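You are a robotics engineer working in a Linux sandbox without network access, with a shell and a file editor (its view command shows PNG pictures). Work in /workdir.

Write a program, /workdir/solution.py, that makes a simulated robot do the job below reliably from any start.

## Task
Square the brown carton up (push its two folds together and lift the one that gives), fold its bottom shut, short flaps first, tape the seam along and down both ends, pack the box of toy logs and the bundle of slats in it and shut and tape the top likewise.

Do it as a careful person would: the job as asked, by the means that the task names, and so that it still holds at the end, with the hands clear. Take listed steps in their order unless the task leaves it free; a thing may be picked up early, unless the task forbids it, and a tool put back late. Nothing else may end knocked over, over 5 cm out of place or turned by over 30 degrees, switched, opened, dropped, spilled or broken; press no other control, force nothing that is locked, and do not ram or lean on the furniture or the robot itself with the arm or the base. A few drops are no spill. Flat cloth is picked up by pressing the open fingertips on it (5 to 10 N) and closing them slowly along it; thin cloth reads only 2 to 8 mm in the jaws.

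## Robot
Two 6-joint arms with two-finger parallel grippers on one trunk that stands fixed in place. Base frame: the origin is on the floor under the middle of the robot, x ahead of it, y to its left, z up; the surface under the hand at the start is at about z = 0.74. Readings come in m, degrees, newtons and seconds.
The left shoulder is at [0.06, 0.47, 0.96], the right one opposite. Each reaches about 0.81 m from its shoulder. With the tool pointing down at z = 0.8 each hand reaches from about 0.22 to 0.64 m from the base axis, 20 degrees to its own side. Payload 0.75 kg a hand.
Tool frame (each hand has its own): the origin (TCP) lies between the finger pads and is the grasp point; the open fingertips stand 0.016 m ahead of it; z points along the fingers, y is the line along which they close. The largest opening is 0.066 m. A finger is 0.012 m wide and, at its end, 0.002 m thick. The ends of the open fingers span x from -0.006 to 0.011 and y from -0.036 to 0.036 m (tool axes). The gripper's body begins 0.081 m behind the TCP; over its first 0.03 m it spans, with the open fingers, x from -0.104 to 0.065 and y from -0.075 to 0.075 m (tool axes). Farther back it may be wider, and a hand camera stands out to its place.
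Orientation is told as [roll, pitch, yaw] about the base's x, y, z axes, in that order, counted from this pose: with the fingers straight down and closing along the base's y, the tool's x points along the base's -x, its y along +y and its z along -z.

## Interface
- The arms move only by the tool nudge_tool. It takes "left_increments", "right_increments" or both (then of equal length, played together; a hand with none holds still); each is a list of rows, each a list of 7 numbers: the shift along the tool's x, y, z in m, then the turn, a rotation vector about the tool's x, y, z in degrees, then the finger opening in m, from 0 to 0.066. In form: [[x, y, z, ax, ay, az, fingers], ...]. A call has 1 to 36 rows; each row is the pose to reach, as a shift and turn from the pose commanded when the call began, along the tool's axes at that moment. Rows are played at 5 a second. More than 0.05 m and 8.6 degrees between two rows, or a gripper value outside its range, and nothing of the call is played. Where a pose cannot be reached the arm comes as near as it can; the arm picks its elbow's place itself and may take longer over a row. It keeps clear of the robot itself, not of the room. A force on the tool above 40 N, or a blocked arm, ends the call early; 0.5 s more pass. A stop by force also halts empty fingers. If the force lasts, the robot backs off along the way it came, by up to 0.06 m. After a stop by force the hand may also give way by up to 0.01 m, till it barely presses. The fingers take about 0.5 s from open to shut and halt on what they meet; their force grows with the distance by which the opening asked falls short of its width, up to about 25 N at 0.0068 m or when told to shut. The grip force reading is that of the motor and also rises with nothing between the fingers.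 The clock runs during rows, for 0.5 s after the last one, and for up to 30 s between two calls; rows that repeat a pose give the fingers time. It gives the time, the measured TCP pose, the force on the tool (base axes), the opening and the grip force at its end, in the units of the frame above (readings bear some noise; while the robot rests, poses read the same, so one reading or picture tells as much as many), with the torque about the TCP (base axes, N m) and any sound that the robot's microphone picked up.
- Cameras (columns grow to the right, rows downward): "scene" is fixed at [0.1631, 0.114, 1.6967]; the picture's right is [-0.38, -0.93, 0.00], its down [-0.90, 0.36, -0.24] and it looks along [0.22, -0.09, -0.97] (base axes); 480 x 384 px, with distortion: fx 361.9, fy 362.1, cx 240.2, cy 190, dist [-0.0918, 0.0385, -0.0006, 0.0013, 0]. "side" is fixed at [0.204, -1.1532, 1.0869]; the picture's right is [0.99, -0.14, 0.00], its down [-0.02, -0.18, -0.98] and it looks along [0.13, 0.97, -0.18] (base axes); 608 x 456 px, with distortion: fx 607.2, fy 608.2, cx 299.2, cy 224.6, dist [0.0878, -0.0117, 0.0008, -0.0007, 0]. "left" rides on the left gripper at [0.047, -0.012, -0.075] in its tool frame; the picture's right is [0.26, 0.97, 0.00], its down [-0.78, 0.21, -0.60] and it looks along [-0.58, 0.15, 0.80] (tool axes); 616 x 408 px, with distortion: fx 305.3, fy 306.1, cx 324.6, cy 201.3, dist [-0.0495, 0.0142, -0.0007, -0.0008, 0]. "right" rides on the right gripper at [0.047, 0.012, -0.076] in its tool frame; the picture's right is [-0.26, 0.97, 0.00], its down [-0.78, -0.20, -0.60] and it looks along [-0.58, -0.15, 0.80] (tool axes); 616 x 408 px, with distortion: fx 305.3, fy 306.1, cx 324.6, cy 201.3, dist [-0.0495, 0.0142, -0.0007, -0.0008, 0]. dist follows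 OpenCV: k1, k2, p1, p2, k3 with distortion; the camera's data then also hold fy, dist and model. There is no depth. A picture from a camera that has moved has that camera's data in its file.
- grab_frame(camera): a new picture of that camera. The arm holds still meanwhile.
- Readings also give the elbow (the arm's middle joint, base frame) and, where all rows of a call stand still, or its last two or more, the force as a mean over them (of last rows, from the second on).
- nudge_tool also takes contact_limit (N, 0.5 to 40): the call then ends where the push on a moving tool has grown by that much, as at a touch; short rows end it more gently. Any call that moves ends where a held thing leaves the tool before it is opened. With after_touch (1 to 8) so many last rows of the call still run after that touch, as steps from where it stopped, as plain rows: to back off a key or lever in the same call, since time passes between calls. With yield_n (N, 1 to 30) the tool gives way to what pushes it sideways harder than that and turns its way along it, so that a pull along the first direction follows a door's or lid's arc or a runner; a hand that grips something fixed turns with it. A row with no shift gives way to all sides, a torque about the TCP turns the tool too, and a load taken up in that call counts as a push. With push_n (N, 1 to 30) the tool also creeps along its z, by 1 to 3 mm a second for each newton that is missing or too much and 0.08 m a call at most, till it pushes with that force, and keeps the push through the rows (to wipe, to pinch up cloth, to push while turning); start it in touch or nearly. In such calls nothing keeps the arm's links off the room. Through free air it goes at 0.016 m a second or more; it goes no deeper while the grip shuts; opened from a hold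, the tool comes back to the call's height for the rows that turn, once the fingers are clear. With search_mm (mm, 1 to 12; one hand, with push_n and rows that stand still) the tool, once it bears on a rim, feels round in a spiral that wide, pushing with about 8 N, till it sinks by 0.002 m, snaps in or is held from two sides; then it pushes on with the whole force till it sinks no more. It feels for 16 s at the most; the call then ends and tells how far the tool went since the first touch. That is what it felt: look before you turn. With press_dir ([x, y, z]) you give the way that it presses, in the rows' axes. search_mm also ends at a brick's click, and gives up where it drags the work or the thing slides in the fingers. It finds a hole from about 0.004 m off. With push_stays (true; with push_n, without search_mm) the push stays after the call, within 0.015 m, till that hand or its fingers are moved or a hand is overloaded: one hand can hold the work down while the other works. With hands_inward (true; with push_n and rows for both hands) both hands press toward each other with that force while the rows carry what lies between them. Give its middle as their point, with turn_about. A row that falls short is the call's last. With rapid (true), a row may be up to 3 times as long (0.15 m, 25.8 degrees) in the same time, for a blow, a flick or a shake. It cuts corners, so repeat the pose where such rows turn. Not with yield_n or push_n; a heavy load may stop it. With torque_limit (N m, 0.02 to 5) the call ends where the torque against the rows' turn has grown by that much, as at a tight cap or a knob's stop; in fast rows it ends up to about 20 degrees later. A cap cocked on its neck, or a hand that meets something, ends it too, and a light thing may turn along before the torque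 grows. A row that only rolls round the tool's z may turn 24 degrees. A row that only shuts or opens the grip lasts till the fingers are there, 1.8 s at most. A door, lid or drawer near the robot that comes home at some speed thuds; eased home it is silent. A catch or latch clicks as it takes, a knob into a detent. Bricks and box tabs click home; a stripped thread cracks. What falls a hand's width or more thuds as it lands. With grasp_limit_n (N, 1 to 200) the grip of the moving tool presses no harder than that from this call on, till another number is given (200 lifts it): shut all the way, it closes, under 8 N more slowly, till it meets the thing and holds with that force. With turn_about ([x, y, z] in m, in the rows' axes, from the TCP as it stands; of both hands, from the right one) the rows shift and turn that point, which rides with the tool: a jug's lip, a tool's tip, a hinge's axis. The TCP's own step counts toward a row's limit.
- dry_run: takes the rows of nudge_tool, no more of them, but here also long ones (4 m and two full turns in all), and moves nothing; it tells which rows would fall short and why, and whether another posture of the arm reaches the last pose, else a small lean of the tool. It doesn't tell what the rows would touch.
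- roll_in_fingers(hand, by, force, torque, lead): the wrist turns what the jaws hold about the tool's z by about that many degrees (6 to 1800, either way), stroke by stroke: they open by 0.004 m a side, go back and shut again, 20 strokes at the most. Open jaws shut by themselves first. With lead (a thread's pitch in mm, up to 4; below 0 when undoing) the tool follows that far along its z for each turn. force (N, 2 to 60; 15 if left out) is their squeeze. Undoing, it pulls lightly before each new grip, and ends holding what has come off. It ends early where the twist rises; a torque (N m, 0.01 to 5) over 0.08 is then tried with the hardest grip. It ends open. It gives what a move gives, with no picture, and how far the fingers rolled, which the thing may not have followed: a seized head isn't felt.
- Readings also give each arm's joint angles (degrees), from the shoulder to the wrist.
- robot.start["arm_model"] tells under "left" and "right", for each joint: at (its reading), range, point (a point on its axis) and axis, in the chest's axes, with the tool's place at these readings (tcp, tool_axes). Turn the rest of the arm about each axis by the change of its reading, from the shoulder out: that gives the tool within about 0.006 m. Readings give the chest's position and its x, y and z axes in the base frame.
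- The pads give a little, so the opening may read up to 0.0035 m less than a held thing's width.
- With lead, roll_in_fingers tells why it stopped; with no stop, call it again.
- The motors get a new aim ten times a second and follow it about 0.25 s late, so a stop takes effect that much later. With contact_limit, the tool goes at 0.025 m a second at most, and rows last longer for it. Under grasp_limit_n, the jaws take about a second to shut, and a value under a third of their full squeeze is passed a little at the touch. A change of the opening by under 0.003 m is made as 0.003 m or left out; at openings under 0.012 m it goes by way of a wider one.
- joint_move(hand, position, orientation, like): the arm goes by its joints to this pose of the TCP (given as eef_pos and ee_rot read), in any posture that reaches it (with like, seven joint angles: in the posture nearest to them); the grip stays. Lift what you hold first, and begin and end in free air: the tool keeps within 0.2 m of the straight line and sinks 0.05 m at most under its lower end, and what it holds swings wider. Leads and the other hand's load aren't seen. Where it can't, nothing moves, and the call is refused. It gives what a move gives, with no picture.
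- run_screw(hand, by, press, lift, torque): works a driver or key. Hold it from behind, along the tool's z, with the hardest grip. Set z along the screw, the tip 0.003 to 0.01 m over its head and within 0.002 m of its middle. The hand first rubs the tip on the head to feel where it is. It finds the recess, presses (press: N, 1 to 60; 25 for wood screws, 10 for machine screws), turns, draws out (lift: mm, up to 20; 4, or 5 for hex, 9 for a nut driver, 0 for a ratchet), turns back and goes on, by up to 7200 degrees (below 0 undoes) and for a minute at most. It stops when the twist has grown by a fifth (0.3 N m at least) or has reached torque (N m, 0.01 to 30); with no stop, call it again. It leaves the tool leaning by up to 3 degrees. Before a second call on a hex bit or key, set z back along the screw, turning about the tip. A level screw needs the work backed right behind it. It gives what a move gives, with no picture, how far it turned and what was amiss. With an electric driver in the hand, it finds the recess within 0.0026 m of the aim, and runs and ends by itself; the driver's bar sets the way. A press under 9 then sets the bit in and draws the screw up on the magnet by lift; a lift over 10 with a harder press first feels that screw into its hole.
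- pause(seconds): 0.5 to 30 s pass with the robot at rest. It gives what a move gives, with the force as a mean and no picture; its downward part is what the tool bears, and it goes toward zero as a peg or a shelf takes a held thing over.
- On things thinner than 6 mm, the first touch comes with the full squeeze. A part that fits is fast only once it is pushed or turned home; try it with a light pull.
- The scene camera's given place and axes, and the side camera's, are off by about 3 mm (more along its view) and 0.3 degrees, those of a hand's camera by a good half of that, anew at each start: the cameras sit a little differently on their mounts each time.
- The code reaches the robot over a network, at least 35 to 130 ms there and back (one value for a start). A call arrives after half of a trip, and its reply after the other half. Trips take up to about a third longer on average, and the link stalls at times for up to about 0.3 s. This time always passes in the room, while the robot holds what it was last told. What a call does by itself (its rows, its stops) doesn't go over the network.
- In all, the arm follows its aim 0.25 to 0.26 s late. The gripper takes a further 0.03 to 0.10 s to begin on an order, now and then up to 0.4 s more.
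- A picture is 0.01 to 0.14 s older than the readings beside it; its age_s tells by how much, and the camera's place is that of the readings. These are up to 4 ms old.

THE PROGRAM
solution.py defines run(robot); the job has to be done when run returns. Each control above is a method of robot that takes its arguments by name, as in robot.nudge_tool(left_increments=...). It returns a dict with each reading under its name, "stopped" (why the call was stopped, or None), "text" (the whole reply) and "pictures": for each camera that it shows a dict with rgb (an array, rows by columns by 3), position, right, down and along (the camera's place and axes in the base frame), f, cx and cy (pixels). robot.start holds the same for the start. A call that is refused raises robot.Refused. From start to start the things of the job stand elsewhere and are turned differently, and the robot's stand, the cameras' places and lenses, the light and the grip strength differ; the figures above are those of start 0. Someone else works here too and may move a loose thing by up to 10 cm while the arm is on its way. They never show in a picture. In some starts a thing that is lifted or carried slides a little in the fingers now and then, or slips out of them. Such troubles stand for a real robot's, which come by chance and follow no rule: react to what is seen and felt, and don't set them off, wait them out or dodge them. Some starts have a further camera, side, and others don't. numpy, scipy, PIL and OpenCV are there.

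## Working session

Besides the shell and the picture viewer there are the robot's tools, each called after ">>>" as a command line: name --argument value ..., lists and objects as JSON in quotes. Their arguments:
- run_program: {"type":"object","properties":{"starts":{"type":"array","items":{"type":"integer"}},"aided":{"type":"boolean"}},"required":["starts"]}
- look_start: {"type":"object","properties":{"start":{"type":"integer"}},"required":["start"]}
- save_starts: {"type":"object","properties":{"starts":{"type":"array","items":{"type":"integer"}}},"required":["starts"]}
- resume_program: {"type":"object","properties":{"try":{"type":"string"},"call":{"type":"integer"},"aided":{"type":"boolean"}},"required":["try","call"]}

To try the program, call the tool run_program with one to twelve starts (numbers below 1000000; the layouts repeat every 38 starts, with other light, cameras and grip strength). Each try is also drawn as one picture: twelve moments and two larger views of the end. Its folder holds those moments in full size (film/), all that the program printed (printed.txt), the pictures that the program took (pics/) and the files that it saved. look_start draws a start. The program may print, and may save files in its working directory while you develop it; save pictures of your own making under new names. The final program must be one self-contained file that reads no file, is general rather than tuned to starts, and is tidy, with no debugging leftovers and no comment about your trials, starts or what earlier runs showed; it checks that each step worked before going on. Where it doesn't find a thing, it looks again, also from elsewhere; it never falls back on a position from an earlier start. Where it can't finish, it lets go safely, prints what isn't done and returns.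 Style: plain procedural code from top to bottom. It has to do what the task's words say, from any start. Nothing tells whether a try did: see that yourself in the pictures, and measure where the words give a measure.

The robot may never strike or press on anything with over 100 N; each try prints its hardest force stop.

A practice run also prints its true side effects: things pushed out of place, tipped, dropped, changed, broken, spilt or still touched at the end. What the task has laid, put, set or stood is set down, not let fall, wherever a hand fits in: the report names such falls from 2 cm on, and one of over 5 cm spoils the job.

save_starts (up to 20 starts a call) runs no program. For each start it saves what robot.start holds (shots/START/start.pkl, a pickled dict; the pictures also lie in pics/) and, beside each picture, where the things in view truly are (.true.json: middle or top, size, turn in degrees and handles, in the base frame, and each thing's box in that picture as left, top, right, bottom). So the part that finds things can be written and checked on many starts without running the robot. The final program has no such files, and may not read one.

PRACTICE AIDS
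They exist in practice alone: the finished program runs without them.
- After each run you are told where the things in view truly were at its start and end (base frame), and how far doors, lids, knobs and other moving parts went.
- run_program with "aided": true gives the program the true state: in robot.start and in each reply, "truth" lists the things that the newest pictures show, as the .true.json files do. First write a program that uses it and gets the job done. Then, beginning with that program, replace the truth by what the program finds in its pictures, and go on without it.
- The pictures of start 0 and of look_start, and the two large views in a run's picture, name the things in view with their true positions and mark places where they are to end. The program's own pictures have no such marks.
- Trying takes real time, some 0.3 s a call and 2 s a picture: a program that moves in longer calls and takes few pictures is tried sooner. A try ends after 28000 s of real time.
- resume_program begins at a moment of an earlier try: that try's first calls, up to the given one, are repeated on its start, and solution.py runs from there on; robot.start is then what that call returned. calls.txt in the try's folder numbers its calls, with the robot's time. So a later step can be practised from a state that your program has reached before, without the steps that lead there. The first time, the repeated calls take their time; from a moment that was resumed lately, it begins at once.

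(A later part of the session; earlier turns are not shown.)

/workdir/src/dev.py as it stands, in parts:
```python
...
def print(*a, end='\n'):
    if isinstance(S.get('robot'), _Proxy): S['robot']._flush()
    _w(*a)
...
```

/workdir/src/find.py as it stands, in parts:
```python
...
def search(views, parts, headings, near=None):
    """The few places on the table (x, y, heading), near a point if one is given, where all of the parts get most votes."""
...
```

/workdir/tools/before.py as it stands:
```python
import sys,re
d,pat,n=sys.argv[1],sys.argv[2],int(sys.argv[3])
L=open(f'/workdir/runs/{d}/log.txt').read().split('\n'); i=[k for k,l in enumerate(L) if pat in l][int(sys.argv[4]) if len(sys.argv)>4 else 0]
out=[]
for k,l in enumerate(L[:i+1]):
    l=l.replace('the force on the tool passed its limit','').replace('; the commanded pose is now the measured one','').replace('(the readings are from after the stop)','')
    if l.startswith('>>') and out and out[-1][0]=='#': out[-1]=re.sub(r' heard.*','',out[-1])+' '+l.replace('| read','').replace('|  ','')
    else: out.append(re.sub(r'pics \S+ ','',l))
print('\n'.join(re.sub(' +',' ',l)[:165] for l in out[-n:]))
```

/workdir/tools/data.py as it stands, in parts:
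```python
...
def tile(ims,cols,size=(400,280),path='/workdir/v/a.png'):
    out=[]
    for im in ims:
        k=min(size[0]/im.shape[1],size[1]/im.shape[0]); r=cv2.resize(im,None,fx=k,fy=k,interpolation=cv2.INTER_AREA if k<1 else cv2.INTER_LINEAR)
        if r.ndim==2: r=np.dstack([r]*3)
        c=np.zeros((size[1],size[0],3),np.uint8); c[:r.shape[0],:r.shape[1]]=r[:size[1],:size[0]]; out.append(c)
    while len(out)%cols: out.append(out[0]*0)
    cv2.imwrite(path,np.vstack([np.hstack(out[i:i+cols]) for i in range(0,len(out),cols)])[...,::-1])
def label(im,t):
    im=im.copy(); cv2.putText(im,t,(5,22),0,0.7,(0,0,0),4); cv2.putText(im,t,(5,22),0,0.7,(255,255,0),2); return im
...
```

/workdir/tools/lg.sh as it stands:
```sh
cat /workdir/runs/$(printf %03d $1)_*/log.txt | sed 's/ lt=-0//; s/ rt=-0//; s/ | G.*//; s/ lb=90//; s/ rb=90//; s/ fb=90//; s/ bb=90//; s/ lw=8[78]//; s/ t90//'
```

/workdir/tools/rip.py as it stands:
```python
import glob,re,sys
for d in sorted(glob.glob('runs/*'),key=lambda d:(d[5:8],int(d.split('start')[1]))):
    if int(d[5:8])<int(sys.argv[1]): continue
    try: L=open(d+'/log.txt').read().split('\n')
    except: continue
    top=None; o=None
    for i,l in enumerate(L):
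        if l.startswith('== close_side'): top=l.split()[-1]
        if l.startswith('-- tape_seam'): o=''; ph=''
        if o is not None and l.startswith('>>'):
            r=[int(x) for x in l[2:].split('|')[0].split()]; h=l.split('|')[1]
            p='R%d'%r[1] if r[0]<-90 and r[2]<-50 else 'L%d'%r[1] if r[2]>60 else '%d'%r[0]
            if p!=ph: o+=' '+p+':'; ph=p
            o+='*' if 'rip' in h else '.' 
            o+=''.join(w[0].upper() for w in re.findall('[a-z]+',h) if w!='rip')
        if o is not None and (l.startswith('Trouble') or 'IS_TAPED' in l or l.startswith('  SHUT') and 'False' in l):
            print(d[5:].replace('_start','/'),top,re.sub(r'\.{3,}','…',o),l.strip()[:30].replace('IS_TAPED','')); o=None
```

```bash
cd /workdir && python3 tools/rip.py 103 | cut -c1-170 | sed 's/R-38:\S* //' | grep -v "True$"; python3 tools/before.py 103_start48 "Trouble" 9; for s in 36 47 48 51; do echo == $s; grep -E "CLOSEUP|IS_TAPED|TAPED share|^-- tape_seam" runs/103_start$s/log.txt | sed 's/  */ /g' | tr '\n' ';' | sed 's/-- tape_seam/\n*/g;s/CLOSEUP//g' | cut -c1-420 | tail -n +2; echo; done
```

```text
103/34 92  R-37:…*. R-21:..*. R-2:.*. -112:. -101:* -70:* -5:* 97:* L-8:. L-5:…*. L-21:..*. L-35:..*. 110:.S 140:. Trouble: stopped in row 3 (rig
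103/36 162  R-37:…*. R-21:… R-2:.*. -112:. -101:* -70:* -5:* 97:* L-8:. L-5:… L-21:… L-35:… 86:.S 140:.  False
103/36 162  R-37:…*. R-21:… R-2:.*. -112:. -101:* -70:* -5:* 97:* L-8:. L-5:… L-21:… L-35:… 93:.S 140:.  False
103/37 92  R-37:…*S. R-21:.*S. R-2:… -112:. -101:* -94:* -70:* -5:. Trouble: no tape is coming off
103/37 92  R-37:… R-21:… R-2:… -112:. -101:. -94:. -87:. -80:* Trouble: the roller finds no h
103/47 92  R-37:…*. R-21:.*. R-2:.*. -112:. -101:* -70:* -5:* 97:* L-8:. L-5:… L-21:… L-35:… 98:* 140:.S  False
103/48 162  R-37:…*. R-21:.*. R-2:.*. -112:. -101:* -70:. Trouble: the roller has got st
103/48 92  R-37:…*. R-21:..*. R-2:.*. -112:. -101:* -70:* -5:* 97:* L-8:. L-5:… L-21:… L-35:… 102:. 140:.  False
103/51 162  R-37:..*. R-21:.*. R-2:.*. -112:. -101:* -70:* -5:* 97:* L-8:. L-5:… L-21:.. L-35:.. 86:. 140:.S  False
#157 t282 | r [597 -378 939] e[1 -4 4] a1.6 F[18 -7 -7] w21.9 >> -110 -21 -64 0 0 | rip [-115 0 -22]
#158 t283 | r [600 -381 935] e[-1 -1 -1] a0.3 F[-14 4 -3] w21.9 >> -117 -21 -64 0 0 [-118 -1 -22]
#159 t284 | r [600 -381 957] e[0 -1 3] a0.7 F[-1 0 -9] w21.9 >> -117 -2 -64 0 0 [-118 0 -1]
#160 t285 | r [598 -378 959] e[2 -4 4] a1.5 F[18 -6 -8] w21.9 >> -110 -2 -64 0 0 | rip [-115 0 -2]
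#161 t286 | r [601 -380 953] e[1 0 -1] a0.4 F[-14 4 -2] w21.9 >> -117 -2 -64 0 0 [-118 0 -3]
#162 t293 | r [555 -329 1081] e[-1 0 3] a0.5 F[14 -2 -1] w21.9 >> -112 24 -30 [-112 1 27]
#163 t298 | r [508 -280 1099] e[0 -3 11] a1.3 F[11 1 2] w21.9 >> -101 -1 -10 0 0 -3 | rip [-105 -1 8]
#164 t300 | r [491 -265 1105] e[5 -9 18] a4.6 F[14 -2 6] w22.4 >> -70 -2 -10 0 0 -5 [-93 0 11]
Trouble: the roller has got stuck
== 36
*;  162 left 190 [0.01 0.02 0.01 0.01 0. ]; IS_TAPED False;
*;  162 left 285 [0. 0. 0.01 0.02 0. ]; IS_TAPED False;
*;  162 left 378 [0.87 0.88];  162 right 382 [0.64 0.63]; TAPED share 1.00 pics 373-382; IS_TAPED True; TAPED share 1.00 pics 386-388; TAPED share 0.00 pics 406-408;  92 left 455 [ 0. 0. -0.01 0. 0. ]; IS_TAPED False;  92 left 481 [0. 0. 0.01 0.03 0. ]; IS_TAPED False;
*;  92 left 583 [0.81 0.8 0.82 0.78 0.73];  92 right 587 [0.77 0.72 0.72 0.69 0.67]; TAPED share 1.00 pics 578-587; IS_TAPED True;

== 47
*;  162 left 180 [0.83 0.82 0.9 0.8 0.79];  162 right 184 [0.63 0.55 0.57 0.55 0.52]; TAPED share 1.00 pics 175-184; IS_TAPED True; TAPED share 1.00 pics 188-190; TAPED share 0.00 pics 207-209;  92 left 256 [0. 0. 0.01 0.03 0. ]; IS_TAPED False;  92 left 282 [0. 0. 0.01 0. 0. ]; IS_TAPED False;
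*;  92 left 383 [0. 0.02 0.02 0. 0. ]; IS_TAPED False;
*;  92 left 473 [0.91 0.83 0.9 0.81 0.73];  92 right 477 [0.57 0.49 0.52 0.51 0.5 ]; TAPED share 1.00 pics 468-477; IS_TAPED True;

== 48
*;  162 left 178 [0. 0. 0. 0.02 0. ]; IS_TAPED False;
*;  162 left 271 [0.84 0.85 0.83 0.88 0.85];  162 right 275 [0.77 0.75 0.76 0.75 0.76]; TAPED share 1.00 pics 266-275; IS_TAPED True; TAPED share 1.00 pics 279-281; TAPED share 0.00 pics 298-300;  92 left 347 [0. 0.02 0. 0.02 0. ]; IS_TAPED False;  92 left 368 [0. 0. 0. 0. 0.]; IS_TAPED False;
*;  92 left 473 [0. 0. 0. 0. 0.]; IS_TAPED False;
*;  92 left 567 [0.81 0.84 0.82 0.82 0.8 ];  92 right 571 [0.84 0.78 0.75 0.74 0.69]; TAPED share 1.00 pics 562-571; IS_TAPED True;

== 51
*;  162 left 181 [0. 0.01 0.01 0. 0. ]; IS_TAPED False;
*;  162 left 278 [0.94 0.94 0.86 0.93 1.02];  162 right 282 [0.62 0.62 0.57 0.57 0.6 ]; TAPED share 1.00 pics 273-282; IS_TAPED True; TAPED share 1.00 pics 286-288; TAPED share 0.00 pics 305-307;  92 left 354 [-0. 0.01 0.01 0.02 0. ]; IS_TAPED False;  92 left 376 [0. 0. 0.01 0. 0. ]; IS_TAPED False;
*;  92 left 473 [0.82 0.93 0.81 0.85 0.86];  92 right 477 [0.7 0.66 0.63 0.67 0.63]; TAPED share 1.00 pics 468-477; IS_TAPED True;
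```

```bash
cd /workdir && cat tools/left_end.py; python3 tools/left_end.py 103 | cut -c1-230
```

```text
import pickle,numpy as np,glob,re,sys
for d in sorted(sum((glob.glob(f'/workdir/runs/{int(a):03d}*') for a in sys.argv[1:]),[])):
    L={e['n']:e for e in pickle.load(open(d+'/log.pkl','rb'))}; T=open(d+'/log.txt').read().split('\n')
    for i,l in enumerate(T):
        if l.startswith('>> 130 -8'):
            n=int(re.match(r'#(\d+)',T[i-1])[1]); c=[x for x in T[:i] if 'FIND carton' in x][-1]
            o=[re.search(r'-> (.*?) w',c)[1],re.search(r'carton(\d+)',c)[1]]
            for k in (n,n+1,n+2):
                m=[x for x in T[i-1:i+6] if x.startswith(f'#{k} ')]
                if m: q=np.delete(L[k]['reply']['right_joint angles'],2); o.append('q%.0f,%.0f,%.0f '%tuple(q[:3])+re.search(r'(e\[.*?\])',m[0])[1]+' Fy%.0f'%L[k]['reply']['right_ft_force'][1])
            print(d.split('/')[-1],*o,sep=' | ')
103_start24 | [ 363 -145] y131 | 162 | q98,52,53 e[1 0 -1] Fy-18 | q98,52,54 e[1 0 -1] Fy20 | q98,50,57 e[2 0 1] Fy19
103_start24 | [ 353 -148] y135 | 92 | q102,52,68 e[1 0 -1] Fy-14 | q102,52,68 e[1 -1 -5] Fy11 | q101,50,70 e[1 1 0] Fy15
103_start25 | [ 362 -150] y132 | 162 | q103,49,59 e[-1 0 -1] Fy-15 | q103,48,60 e[-1 1 -1] Fy19 | q102,47,63 e[0 -1 1] Fy17
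103_start25 | [ 355 -149] y135 | 92 | q104,52,67 e[1 0 0] Fy-14 | q104,52,68 e[1 -1 -3] Fy10 | q104,50,70 e[1 0 0] Fy15
103_start34 | [ 364 -152] y133 | 162 | q100,48,60 e[0 0 -1] Fy-13 | q100,47,60 e[1 0 2] Fy17 | q100,46,63 e[0 0 2] Fy15
103_start34 | [ 354 -152] y136 | 92 | q102,49,72 e[0 -1 -2] Fy-12 | q102,49,73 e[0 -2 -5] Fy9 | q102,47,75 e[0 -1 2] Fy13
103_start35 | [ 360 -147] y135 | 162 | q105,53,49 e[-1 -2 -1] Fy-17 | q105,53,50 e[1 -1 1] Fy17 | q105,51,53 e[-3 1 5] Fy22
103_start35 | [ 358 -143] y131 | 92 | q102,60,49 e[0 -1 -2] Fy-16 | q102,60,50 e[-1 -2 -5] Fy18 | q102,58,52 e[-1 0 1] Fy21
103_start36 | [ 360 -149] y134 | 162 | q103,49,57 e[0 0 -1] Fy-14 | q103,48,58 e[0 0 0] Fy16 | q103,47,60 e[-1 0 1] Fy16
103_start36 | [ 360 -150] y135 | 162 | q103,47,61 e[2 1 -1] Fy-13 | q103,46,61 e[1 1 2] Fy14 | q103,45,64 e[0 1 0] Fy15
103_start36 | [ 360 -150] y136 | 162 | q104,47,61 e[1 1 -1] Fy-12 | q104,46,61 e[0 1 0] Fy15 | q103,45,64 e[0 1 1] Fy15
103_start36 | [ 358 -139] y131 | 92 | q101,62,45 e[0 0 -1] Fy-16 | q101,62,45 e[0 -1 -3] Fy19 | q101,60,48 e[1 0 1] Fy19
103_start37 | [ 360 -149] y134 | 162 | q104,48,62 e[-1 0 -1] Fy-16 | q104,47,62 e[0 1 2] Fy17 | q103,45,65 e[1 0 3] Fy17
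103_start47 | [ 361 -153] y133 | 162 | q102,47,62 e[0 -1 -1] Fy-13 | q102,47,62 e[1 0 0] Fy15 | q102,45,65 e[0 -1 1] Fy15
103_start47 | [ 353 -150] y135 | 92 | q104,52,67 e[0 0 -1] Fy-12 | q104,52,68 e[-1 0 -5] Fy9 | q104,50,71 e[1 0 1] Fy12
103_start47 | [ 356 -152] y136 | 92 | q105,47,76 e[0 0 0] Fy-10 | q105,47,76 e[0 -2 -4] Fy9 | q104,46,78 e[0 -1 2] Fy12
103_start48 | [ 387 -157] y131 | 162 | q96,48,62 e[1 -1 -2] Fy-16 | q96,47,62 e[0 1 3] Fy18 | q96,45,64 e[0 0 2] Fy18
103_start48 | [ 381 -161] y134 | 92 | q98,49,73 e[0 -2 -2] Fy-14 | q98,49,74 e[0 -2 -4] Fy10 | q98,47,75 e[0 -1 1] Fy13
103_start48 | [ 381 -163] y135 | 92 | q99,48,74 e[0 -1 -1] Fy-14 | q99,48,75 e[0 -1 -3] Fy6 | q98,47,76 e[0 1 2] Fy14
103_start51 | [ 357 -150] y132 | 162 | q104,51,55 e[0 1 0] Fy-17 | q104,50,56 e[0 1 2] Fy10 | q103,48,59 e[1 1 2] Fy17
103_start51 | [ 359 -155] y132 | 162 | q104,43,70 e[0 -1 -2] Fy-13 | q104,42,70 e[0 1 1] Fy14 | q104,41,73 e[0 0 1] Fy15
103_start51 | [ 353 -150] y134 | 92 | q105,53,63 e[0 -1 -1] Fy-13 | q105,53,63 e[0 -1 -2] Fy10 | q105,52,66 e[0 -1 0] Fy15
103_start57 | [ 357 -153] y132 | 162 | q102,52,52 e[0 -1 -1] Fy-18 | q102,51,53 e[-1 1 0] Fy19 | q102,49,56 e[0 0 -1] Fy10
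103_start57 | [ 353 -150] y135 | 92 | q104,54,61 e[0 -1 0] Fy-15 | q104,54,62 e[1 -1 -2] Fy11 | q104,52,64 e[0 2 0] Fy17
103_start70 | [ 385 -156] y129 | 162 | q97,53,50 e[0 0 -2] Fy-17 | q96,52,50 e[2 0 0] Fy19 | q96,51,54 e[1 1 2] Fy19
103_start70 | [ 386 -155] y133 | 92 | q98,53,64 e[1 0 -1] Fy-14 | q98,53,64 e[-1 0 -1] Fy10 | q98,51,67 e[0 0 2] Fy16
```

```bash
cd /workdir && cat > tools/le2.py <<'E'
import glob,re,sys
for d in sorted(sum((glob.glob(f'/workdir/runs/{int(a):03d}*') for a in sys.argv[1:]),[])):
    T=open(d+'/log.txt').read().split('\n')
    for i,l in enumerate(T):
        if l.startswith('== close_side'): top=l.split()[-1]
        if l.startswith('>> -5 -2 -10'):
            j=i+2; m=re.search(r'l \[(.*?)\] e\[(.*?)\] a\S+ F\[(.*?)\]',T[j])
            if not m: continue
            o=f"{d.split('/')[-1][:3]}/{d.split('start')[1]} {top} hold e{m[2].split()[-1]} F{m[3].split()[-1]} |"; ph=None
            for k in range(j,min(j+120,len(T))):
                if T[k].startswith('>>'):
                    r=[int(x) for x in T[k][2:].split('|')[0].split()]
                    if r[2]>60 and r[1]!=-8:
                        if r[1]!=ph: o+=' /'; ph=r[1]
                        rd=re.search(r'read \[(.*?)\]',T[k])[1].split(); o+=f" {rd[0]}+{int(rd[0])-r[0]}"+('*' if 'rip' in T[k] else '')
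                    elif ph: break
            g=[x for x in T[:i] if 'GRIP' in x][-1]; g2=[x for x in T[i:] if 'GRIP' in x][:1]
            o=re.sub(r'(/|\|) ((\d+\+[-0-2]\d? )+)',lambda m:m[1]+' ',o)
            print(o[:175],re.search(r'err (\[.*?\])',g)[1] if 'err' in g else '')
E
python3 tools/le2.py 103
```

```text
103/24 162 hold e24 F20 | / 112+4 112+6* 114+0 / 113+6 112+8* 114+0 / 111+4 110+6 109+7 108+9 106+9* 108+0 [  2  -6 -12]
103/24 92 hold e25 F19 | / 114+3 113+5* 115+0 / 114+6 112+7 111+8* 114+1 / 110+4 110+7 109+8* 110+-1 [  1  -6 -12]
103/25 162 hold e20 F19 | / 117+3* 120+1 / 119+7* 121+0 / 119+5 118+7 117+8 116+10 116+12 118+0 [ 5 -4  6]
103/25 92 hold e20 F17 | / 115+4 115+7* 117+0 / 115+5 114+7* 117+1 / 114+5 114+7* 116+0 [ 5 -3  6]
103/34 162 hold e24 F20 | / 118+4* 121+1 / 118+5 118+7* 121+1 / 118+5 118+7 117+9 116+10* 119+1 [-3  4  2]
103/34 92 hold e25 F18 | / 120+4 119+5* 121+0 / 119+5 119+7* 120+-1 / 118+4 118+7* 120+0 [-4  5 -1]
103/35 162 hold e21 F15 | / 125+4* 127+0 / 125+5* 128+1 / 125+5 124+6 123+8 122+9 120+10 119+11 115+10* 119+2 [1 5 4]
103/35 92 hold e22 F17 | / 123+5 123+7* 126+1 / 122+4* 124+0 / 122+5 122+7* 124+0 [0 6 2]
103/36 162 hold e18 F15 | / 112+4 112+6 111+7 108+7 102+4 101+5 99+5 103+2 / 105+4 103+9 107+2 / 108+3 105+7 96+0 94+1 95+-1 [ 6  4 -4]
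103/36 162 hold e18 F16 | / 111+3 109+3 109+5 108+7 106+8 101+5 99+5 101+0 / 105+4 102+8 106+2 / 109+5 104+7 104+9 101+9 101+-2 [ 7  3 -2]
103/36 162 hold e18 F15 | / 111+3 110+4 108+4 108+7 107+9 106+10 104+10 109+3 / 113+7* 111+12 110+13 115+3 / 115+3 112+7 112+9* 115+1 [ 7  3 -2]
103/36 92 hold e19 F17 | / 112+4 111+5* 115+2 / 114+8* 117+1 / 119+3 113+4 113+7 112+8 112+11 110+11* 112+0 [ 6  4 -2]
103/37 162 hold e22 F17 | / 118+4* 120+0 / 119+6* 122+1 / 119+5 119+8 118+9 116+10 115+11 112+11* 114+0 [-3  2 -3]
103/47 162 hold e22 F18 | / 116+5* 118+0 / 118+7* 121+1 / 118+5 118+7 117+9 115+9 115+12 117+0 [ 0 -2  7]
103/47 92 hold e23 F18 | / 114+3 112+4 111+5 111+7 110+9 109+11 107+11 99+5 100+-1 / 102+8 103+-1 / 105+8 106+12 108+0 [ 2 -3  6]
103/47 92 hold e23 F18 | / 114+3 113+5 112+6 112+8 111+10 111+13 114+1 / 116+3 116+10* 118+0 / 115+4 116+8 115+9* 119+2 [ 2 -2  8]
103/48 162 hold e17 F16 | / 112+4 111+5 111+7 108+7 106+8 105+9 103+9 106+1 / 110+5 109+11 108+12 115+5* / 115+5 113+10* 115+0 [2 3 4]
103/48 92 hold e18 F14 | / 114+3 113+5 113+7 110+6 106+5 103+5 102+6 102+8 104+0 / 106+9 105+11 107+0 / 110+3 110+10 110+12 112+0 [1 2 3]
103/48 92 hold e18 F14 | / 115+4 113+5 112+6 112+8 111+10 111+13 113+0* / 116+3 115+9* 116+-1 / 115+5 114+7 115+10 114+12 115+-1 [1 0 2]
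103/51 162 hold e21 F19 | / 112+4 111+5 109+5 107+6 107+9 105+9 94+0 94+-2 / / 93+-3 [4 5 2]
103/51 162 hold e20 F19 | / 113+5 112+6 108+4 107+6 107+9 107+11 106+12 109+1 / 116+8* 113+12* 115+0 / 112+4 112+7 112+9 110+10 110+12 112+0 [4 3 0]
103/51 92 hold e22 F17 | / 117+3 117+6 116+8 114+8 112+8 111+10 111+13 114+1 / 117+4* 117+11* 122+3 / 120+8* 122+0 [3 1 0]
103/57 162 hold e17 F17 | / 120+4 119+5* 122+1 / 120+6 119+7* 121+0 / 120+6 120+8* 122+0 [ 3  7 11]
103/57 92 hold e19 F16 | / 121+3 119+3 119+5* 122+1 / 119+5 118+7* 118+-2 / 118+5 118+7 117+9* 119+0 [5 6 8]
103/70 162 hold e24 F18 | / 114+3 114+6* 116+0 / 114+5* 116+0 / 114+5* 116+0 [ 0 -1  4]
103/70 92 hold e24 F17 | / 115+4 114+6 114+8* 117+1 / 114+5 114+8* 117+1 / 113+4 114+8 114+10* 115+-1 [ 0 -2  6]
```

```bash
cd /workdir/tools && python3 - <<'E'
from data import *
ims=[]
for d,n in (('36',190),('36',285),('36',378),('47',383),('48',473),('51',181)):
    ims.append(label(cv2.imread(f'/workdir/runs/103_start{d}/p{n:04d}_left.png')[...,::-1],f'{d} {n}'))
tile(ims,3,(520,350))
E
grep -E "GRIP|FIND carton" /workdir/runs/103_start{36,51}/log.txt | sed 's/.*start//;s/log.txt//;s/pics [0-9-]* \[[^]]*\]//;s/  */ /g' | cut -c1-190 | grep -B1 -A1 GRIP | head -40
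```

```text
36/: FIND carton162 1.3s -> [ 360 -149] y134 w91 f[88 91 91] err[-1 4] -0.5 || bt=3 ft=-1 lw=89 | C[ 360 -153 856] y135
36/: GRIP pic 121 [ 28 2 -11] [ 0. -0.2 -0.2] true: pry -0.9 piv -0.4 roller err [ 6 4 -4] bt=4 ft=-2 lw=88 | C[ 362 -151 856] y136 gun[ 549 -352 1064 133 90]
36/: GRIP pic 175 [ 30 1 -10] [-0. 19.7 -0.3] true: pry -0.9 piv -0.1 roller err [ 5 5 -5] ft=2 lw=88 | C[ 359 -153 856] y135 gun[ 531 -360 1120 -180 72]
36/: FIND carton162 1.4s -> [ 359 -148] y136 w88 f[88 87 92] err[0 4] 0.2 || ft=1 | C[ 360 -152 856] y135 gun[ 451 -315 769 0 0]
36/: FIND carton162 1.1s -> [ 360 -150] y135 w90 f[88 89 92] err[0 5] -0.4 || ft=2 lw=88 | C[ 360 -155 856] y135
36/: GRIP pic 216 [ 28 2 -10] [-0. -0.1 0. ] true: pry -0.6 piv -1.0 roller err [ 7 3 -2] bt=1 lw=88 | C[ 362 -154 856] y135 gun[ 553 -349 1065 133 91]
36/: GRIP pic 270 [ 31 0 -11] [ 0.1 20.4 0.5] true: pry -0.1 piv 0.7 roller err [ 5 3 -6] ft=2 lw=88 | C[ 361 -156 856] y135 gun[ 535 -359 1121 -177 70]
36/: FIND carton162 1.3s -> [ 361 -149] y136 w90 f[91 88 91] err[0 4] 0.3 || ft=1 | C[ 361 -153 856] y136 gun[ 449 -316 769 1 0]
36/: FIND carton162 1.1s -> [ 360 -150] y136 w89 f[50 52 90] err[-1 6] -0.1 || ft=2 lw=88 | C[ 361 -156 856] y136
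36/: GRIP pic 311 [ 30 2 -11] [ 0. -1.2 -0.4] true: pry -0.8 piv -0.5 roller err [ 7 3 -2] ft=2 lw=88 | C[ 362 -156 856] y136 gun[ 558 -346 1066 133 91]
36/: GRIP pic 363 [ 30 3 -10] [ 0. -1. -0.] true: pry -1.7 piv 0.2 roller err [ 7 6 -6] ft=1 lw=88 | C[ 364 -157 856] y137 gun[ 548 -339 1112 137 90]
36/: FIND carton162 1.7s -> [ 364 -150] y138 w90 f[88 88 92] err[0 3] -0.1 || ft=1 | C[ 364 -154 856] y138 gun[ 447 -313 769 -1 0]
--
36/: FIND carton92 1.1s -> [ 358 -139] y131 w91 f[89 91 91] err[0 4] 0.7 || bt=90 ft=90 lt=90 rt=90 lw=88 | C[ 358 -143 787] y131 logs[ 371 -159 768 -52 0] slats[ 369 -158 804 -50 0]
36/: GRIP pic 518 [ 30 2 -11] [ 0. -0.5 -0.3] true: pry -0.9 piv -0.5 roller err [ 6 4 -2] bt=90 ft=90 lt=90 rt=90 lw=88 | C[ 359 -144 787] y131 gun[ 539 -351 996 130 91]
36/: GRIP pic 568 [ 31 3 -10] [ 0. -0.5 -0.4] true: pry -1.2 piv -0.2 roller err [ 5 4 -4] bt=90 ft=90 lt=90 rt=90 lw=88 | C[ 360 -146 787] y131 gun[ 530 -342 1040 131 90]
36/: FIND carton92 1.6s -> [ 360 -143] y131 w90 f[88 91 91] err[0 2] -0.2 || bt=90 ft=90 rt=90 | C[ 360 -145 787] y131 gun[ 442 -315 769 -2 0]
--
51/: FIND carton162 1.1s -> [ 357 -150] y132 w93 f[88 89 90] err[1 4] -0.5 || bt=1 ft=2 lw=92 | C[ 356 -154 856] y133
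51/: GRIP pic 123 [31 1 -9] [0. 0.9 0.5] true: pry -1.3 piv -1.2 roller err [4 5 2] ft=3 lw=92 | C[ 355 -156 856] y133 gun[ 544 -357 1068 133 90]
51/: GRIP pic 168 [ 32 2 -13] [-0. 10.8 -0.1] true: pry -2.6 piv -1.3 roller err [3 6 4] bt=-1 ft=2 lw=92 | C[ 356 -158 856] y132 gun[ 526 -358 1109 156 83]
51/: FIND carton162 1.8s -> [ 357 -153] y133 w92 f[88 87 91] err[1 2] -0.3 || ft=1 | C[ 356 -156 856] y133 gun[ 522 -426 769 -5 0]
51/: FIND carton162 1.0s -> [ 359 -155] y132 w94 f[88 89 91] err[2 5] -0.5 || bt=-1 ft=2 lw=92 | C[ 357 -160 856] y133
51/: GRIP pic 209 [32 1 -9] [0. 8.5 0.1] true: pry -0.9 piv -0.5 roller err [4 3 0] bt=-1 ft=2 lw=92 | C[ 357 -160 856] y133 gun[ 541 -369 1066 151 83]
51/: GRIP pic 263 [ 33 1 -10] [-0. 9.6 -0.1] true: pry -1.2 piv -1.0 roller err [3 3 2] bt=-1 ft=1 lw=92 | C[ 366 -162 856] y136 gun[ 537 -356 1109 134 90]
51/: FIND carton162 1.8s -> [ 366 -156] y136 w93 f[89 86 91] err[2 3] -0.5 || ft=1 | C[ 364 -160 856] y137 gun[ 518 -426 769 -5 0]
--
51/: FIND carton92 1.1s -> [ 353 -150] y134 w89 f[91 90 91] err[1 4] -0.4 || bt=90 ft=90 lt=90 rt=90 lw=92 | C[ 352 -154 787] y135 logs[ 361 -165 768 -46 0] slats[ 363 -166 804 134 0]
51/: GRIP pic 413 [ 31 1 -12] [-0. 1.2 -0.1] true: pry -0.4 piv -0.4 roller err [3 1 0] bt=90 ft=90 lt=90 rt=90 lw=92 | C[ 353 -154 787] y135 gun[ 546 -353 997 136 90]
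51/: GRIP pic 458 [ 30 2 -13] [0. 2.9 0.1] true: pry -1.5 piv -0.3 roller err [2 4 0] bt=90 ft=90 lt=90 rt=90 lw=92 | C[ 353 -156 787] y135 logs[ 362 -169 768 -46 0] gun[ 535 -344 1036 139 8
51/: FIND carton92 1.4s -> [ 353 -151] y135 w89 f[87 88 90] err[1 2] -0.2 || bt=90 ft=90 rt=90 | C[ 352 -154 787] y135 logs[ 361 -165 768 -45 0] gun[ 519 -422 769 -4 0]
```

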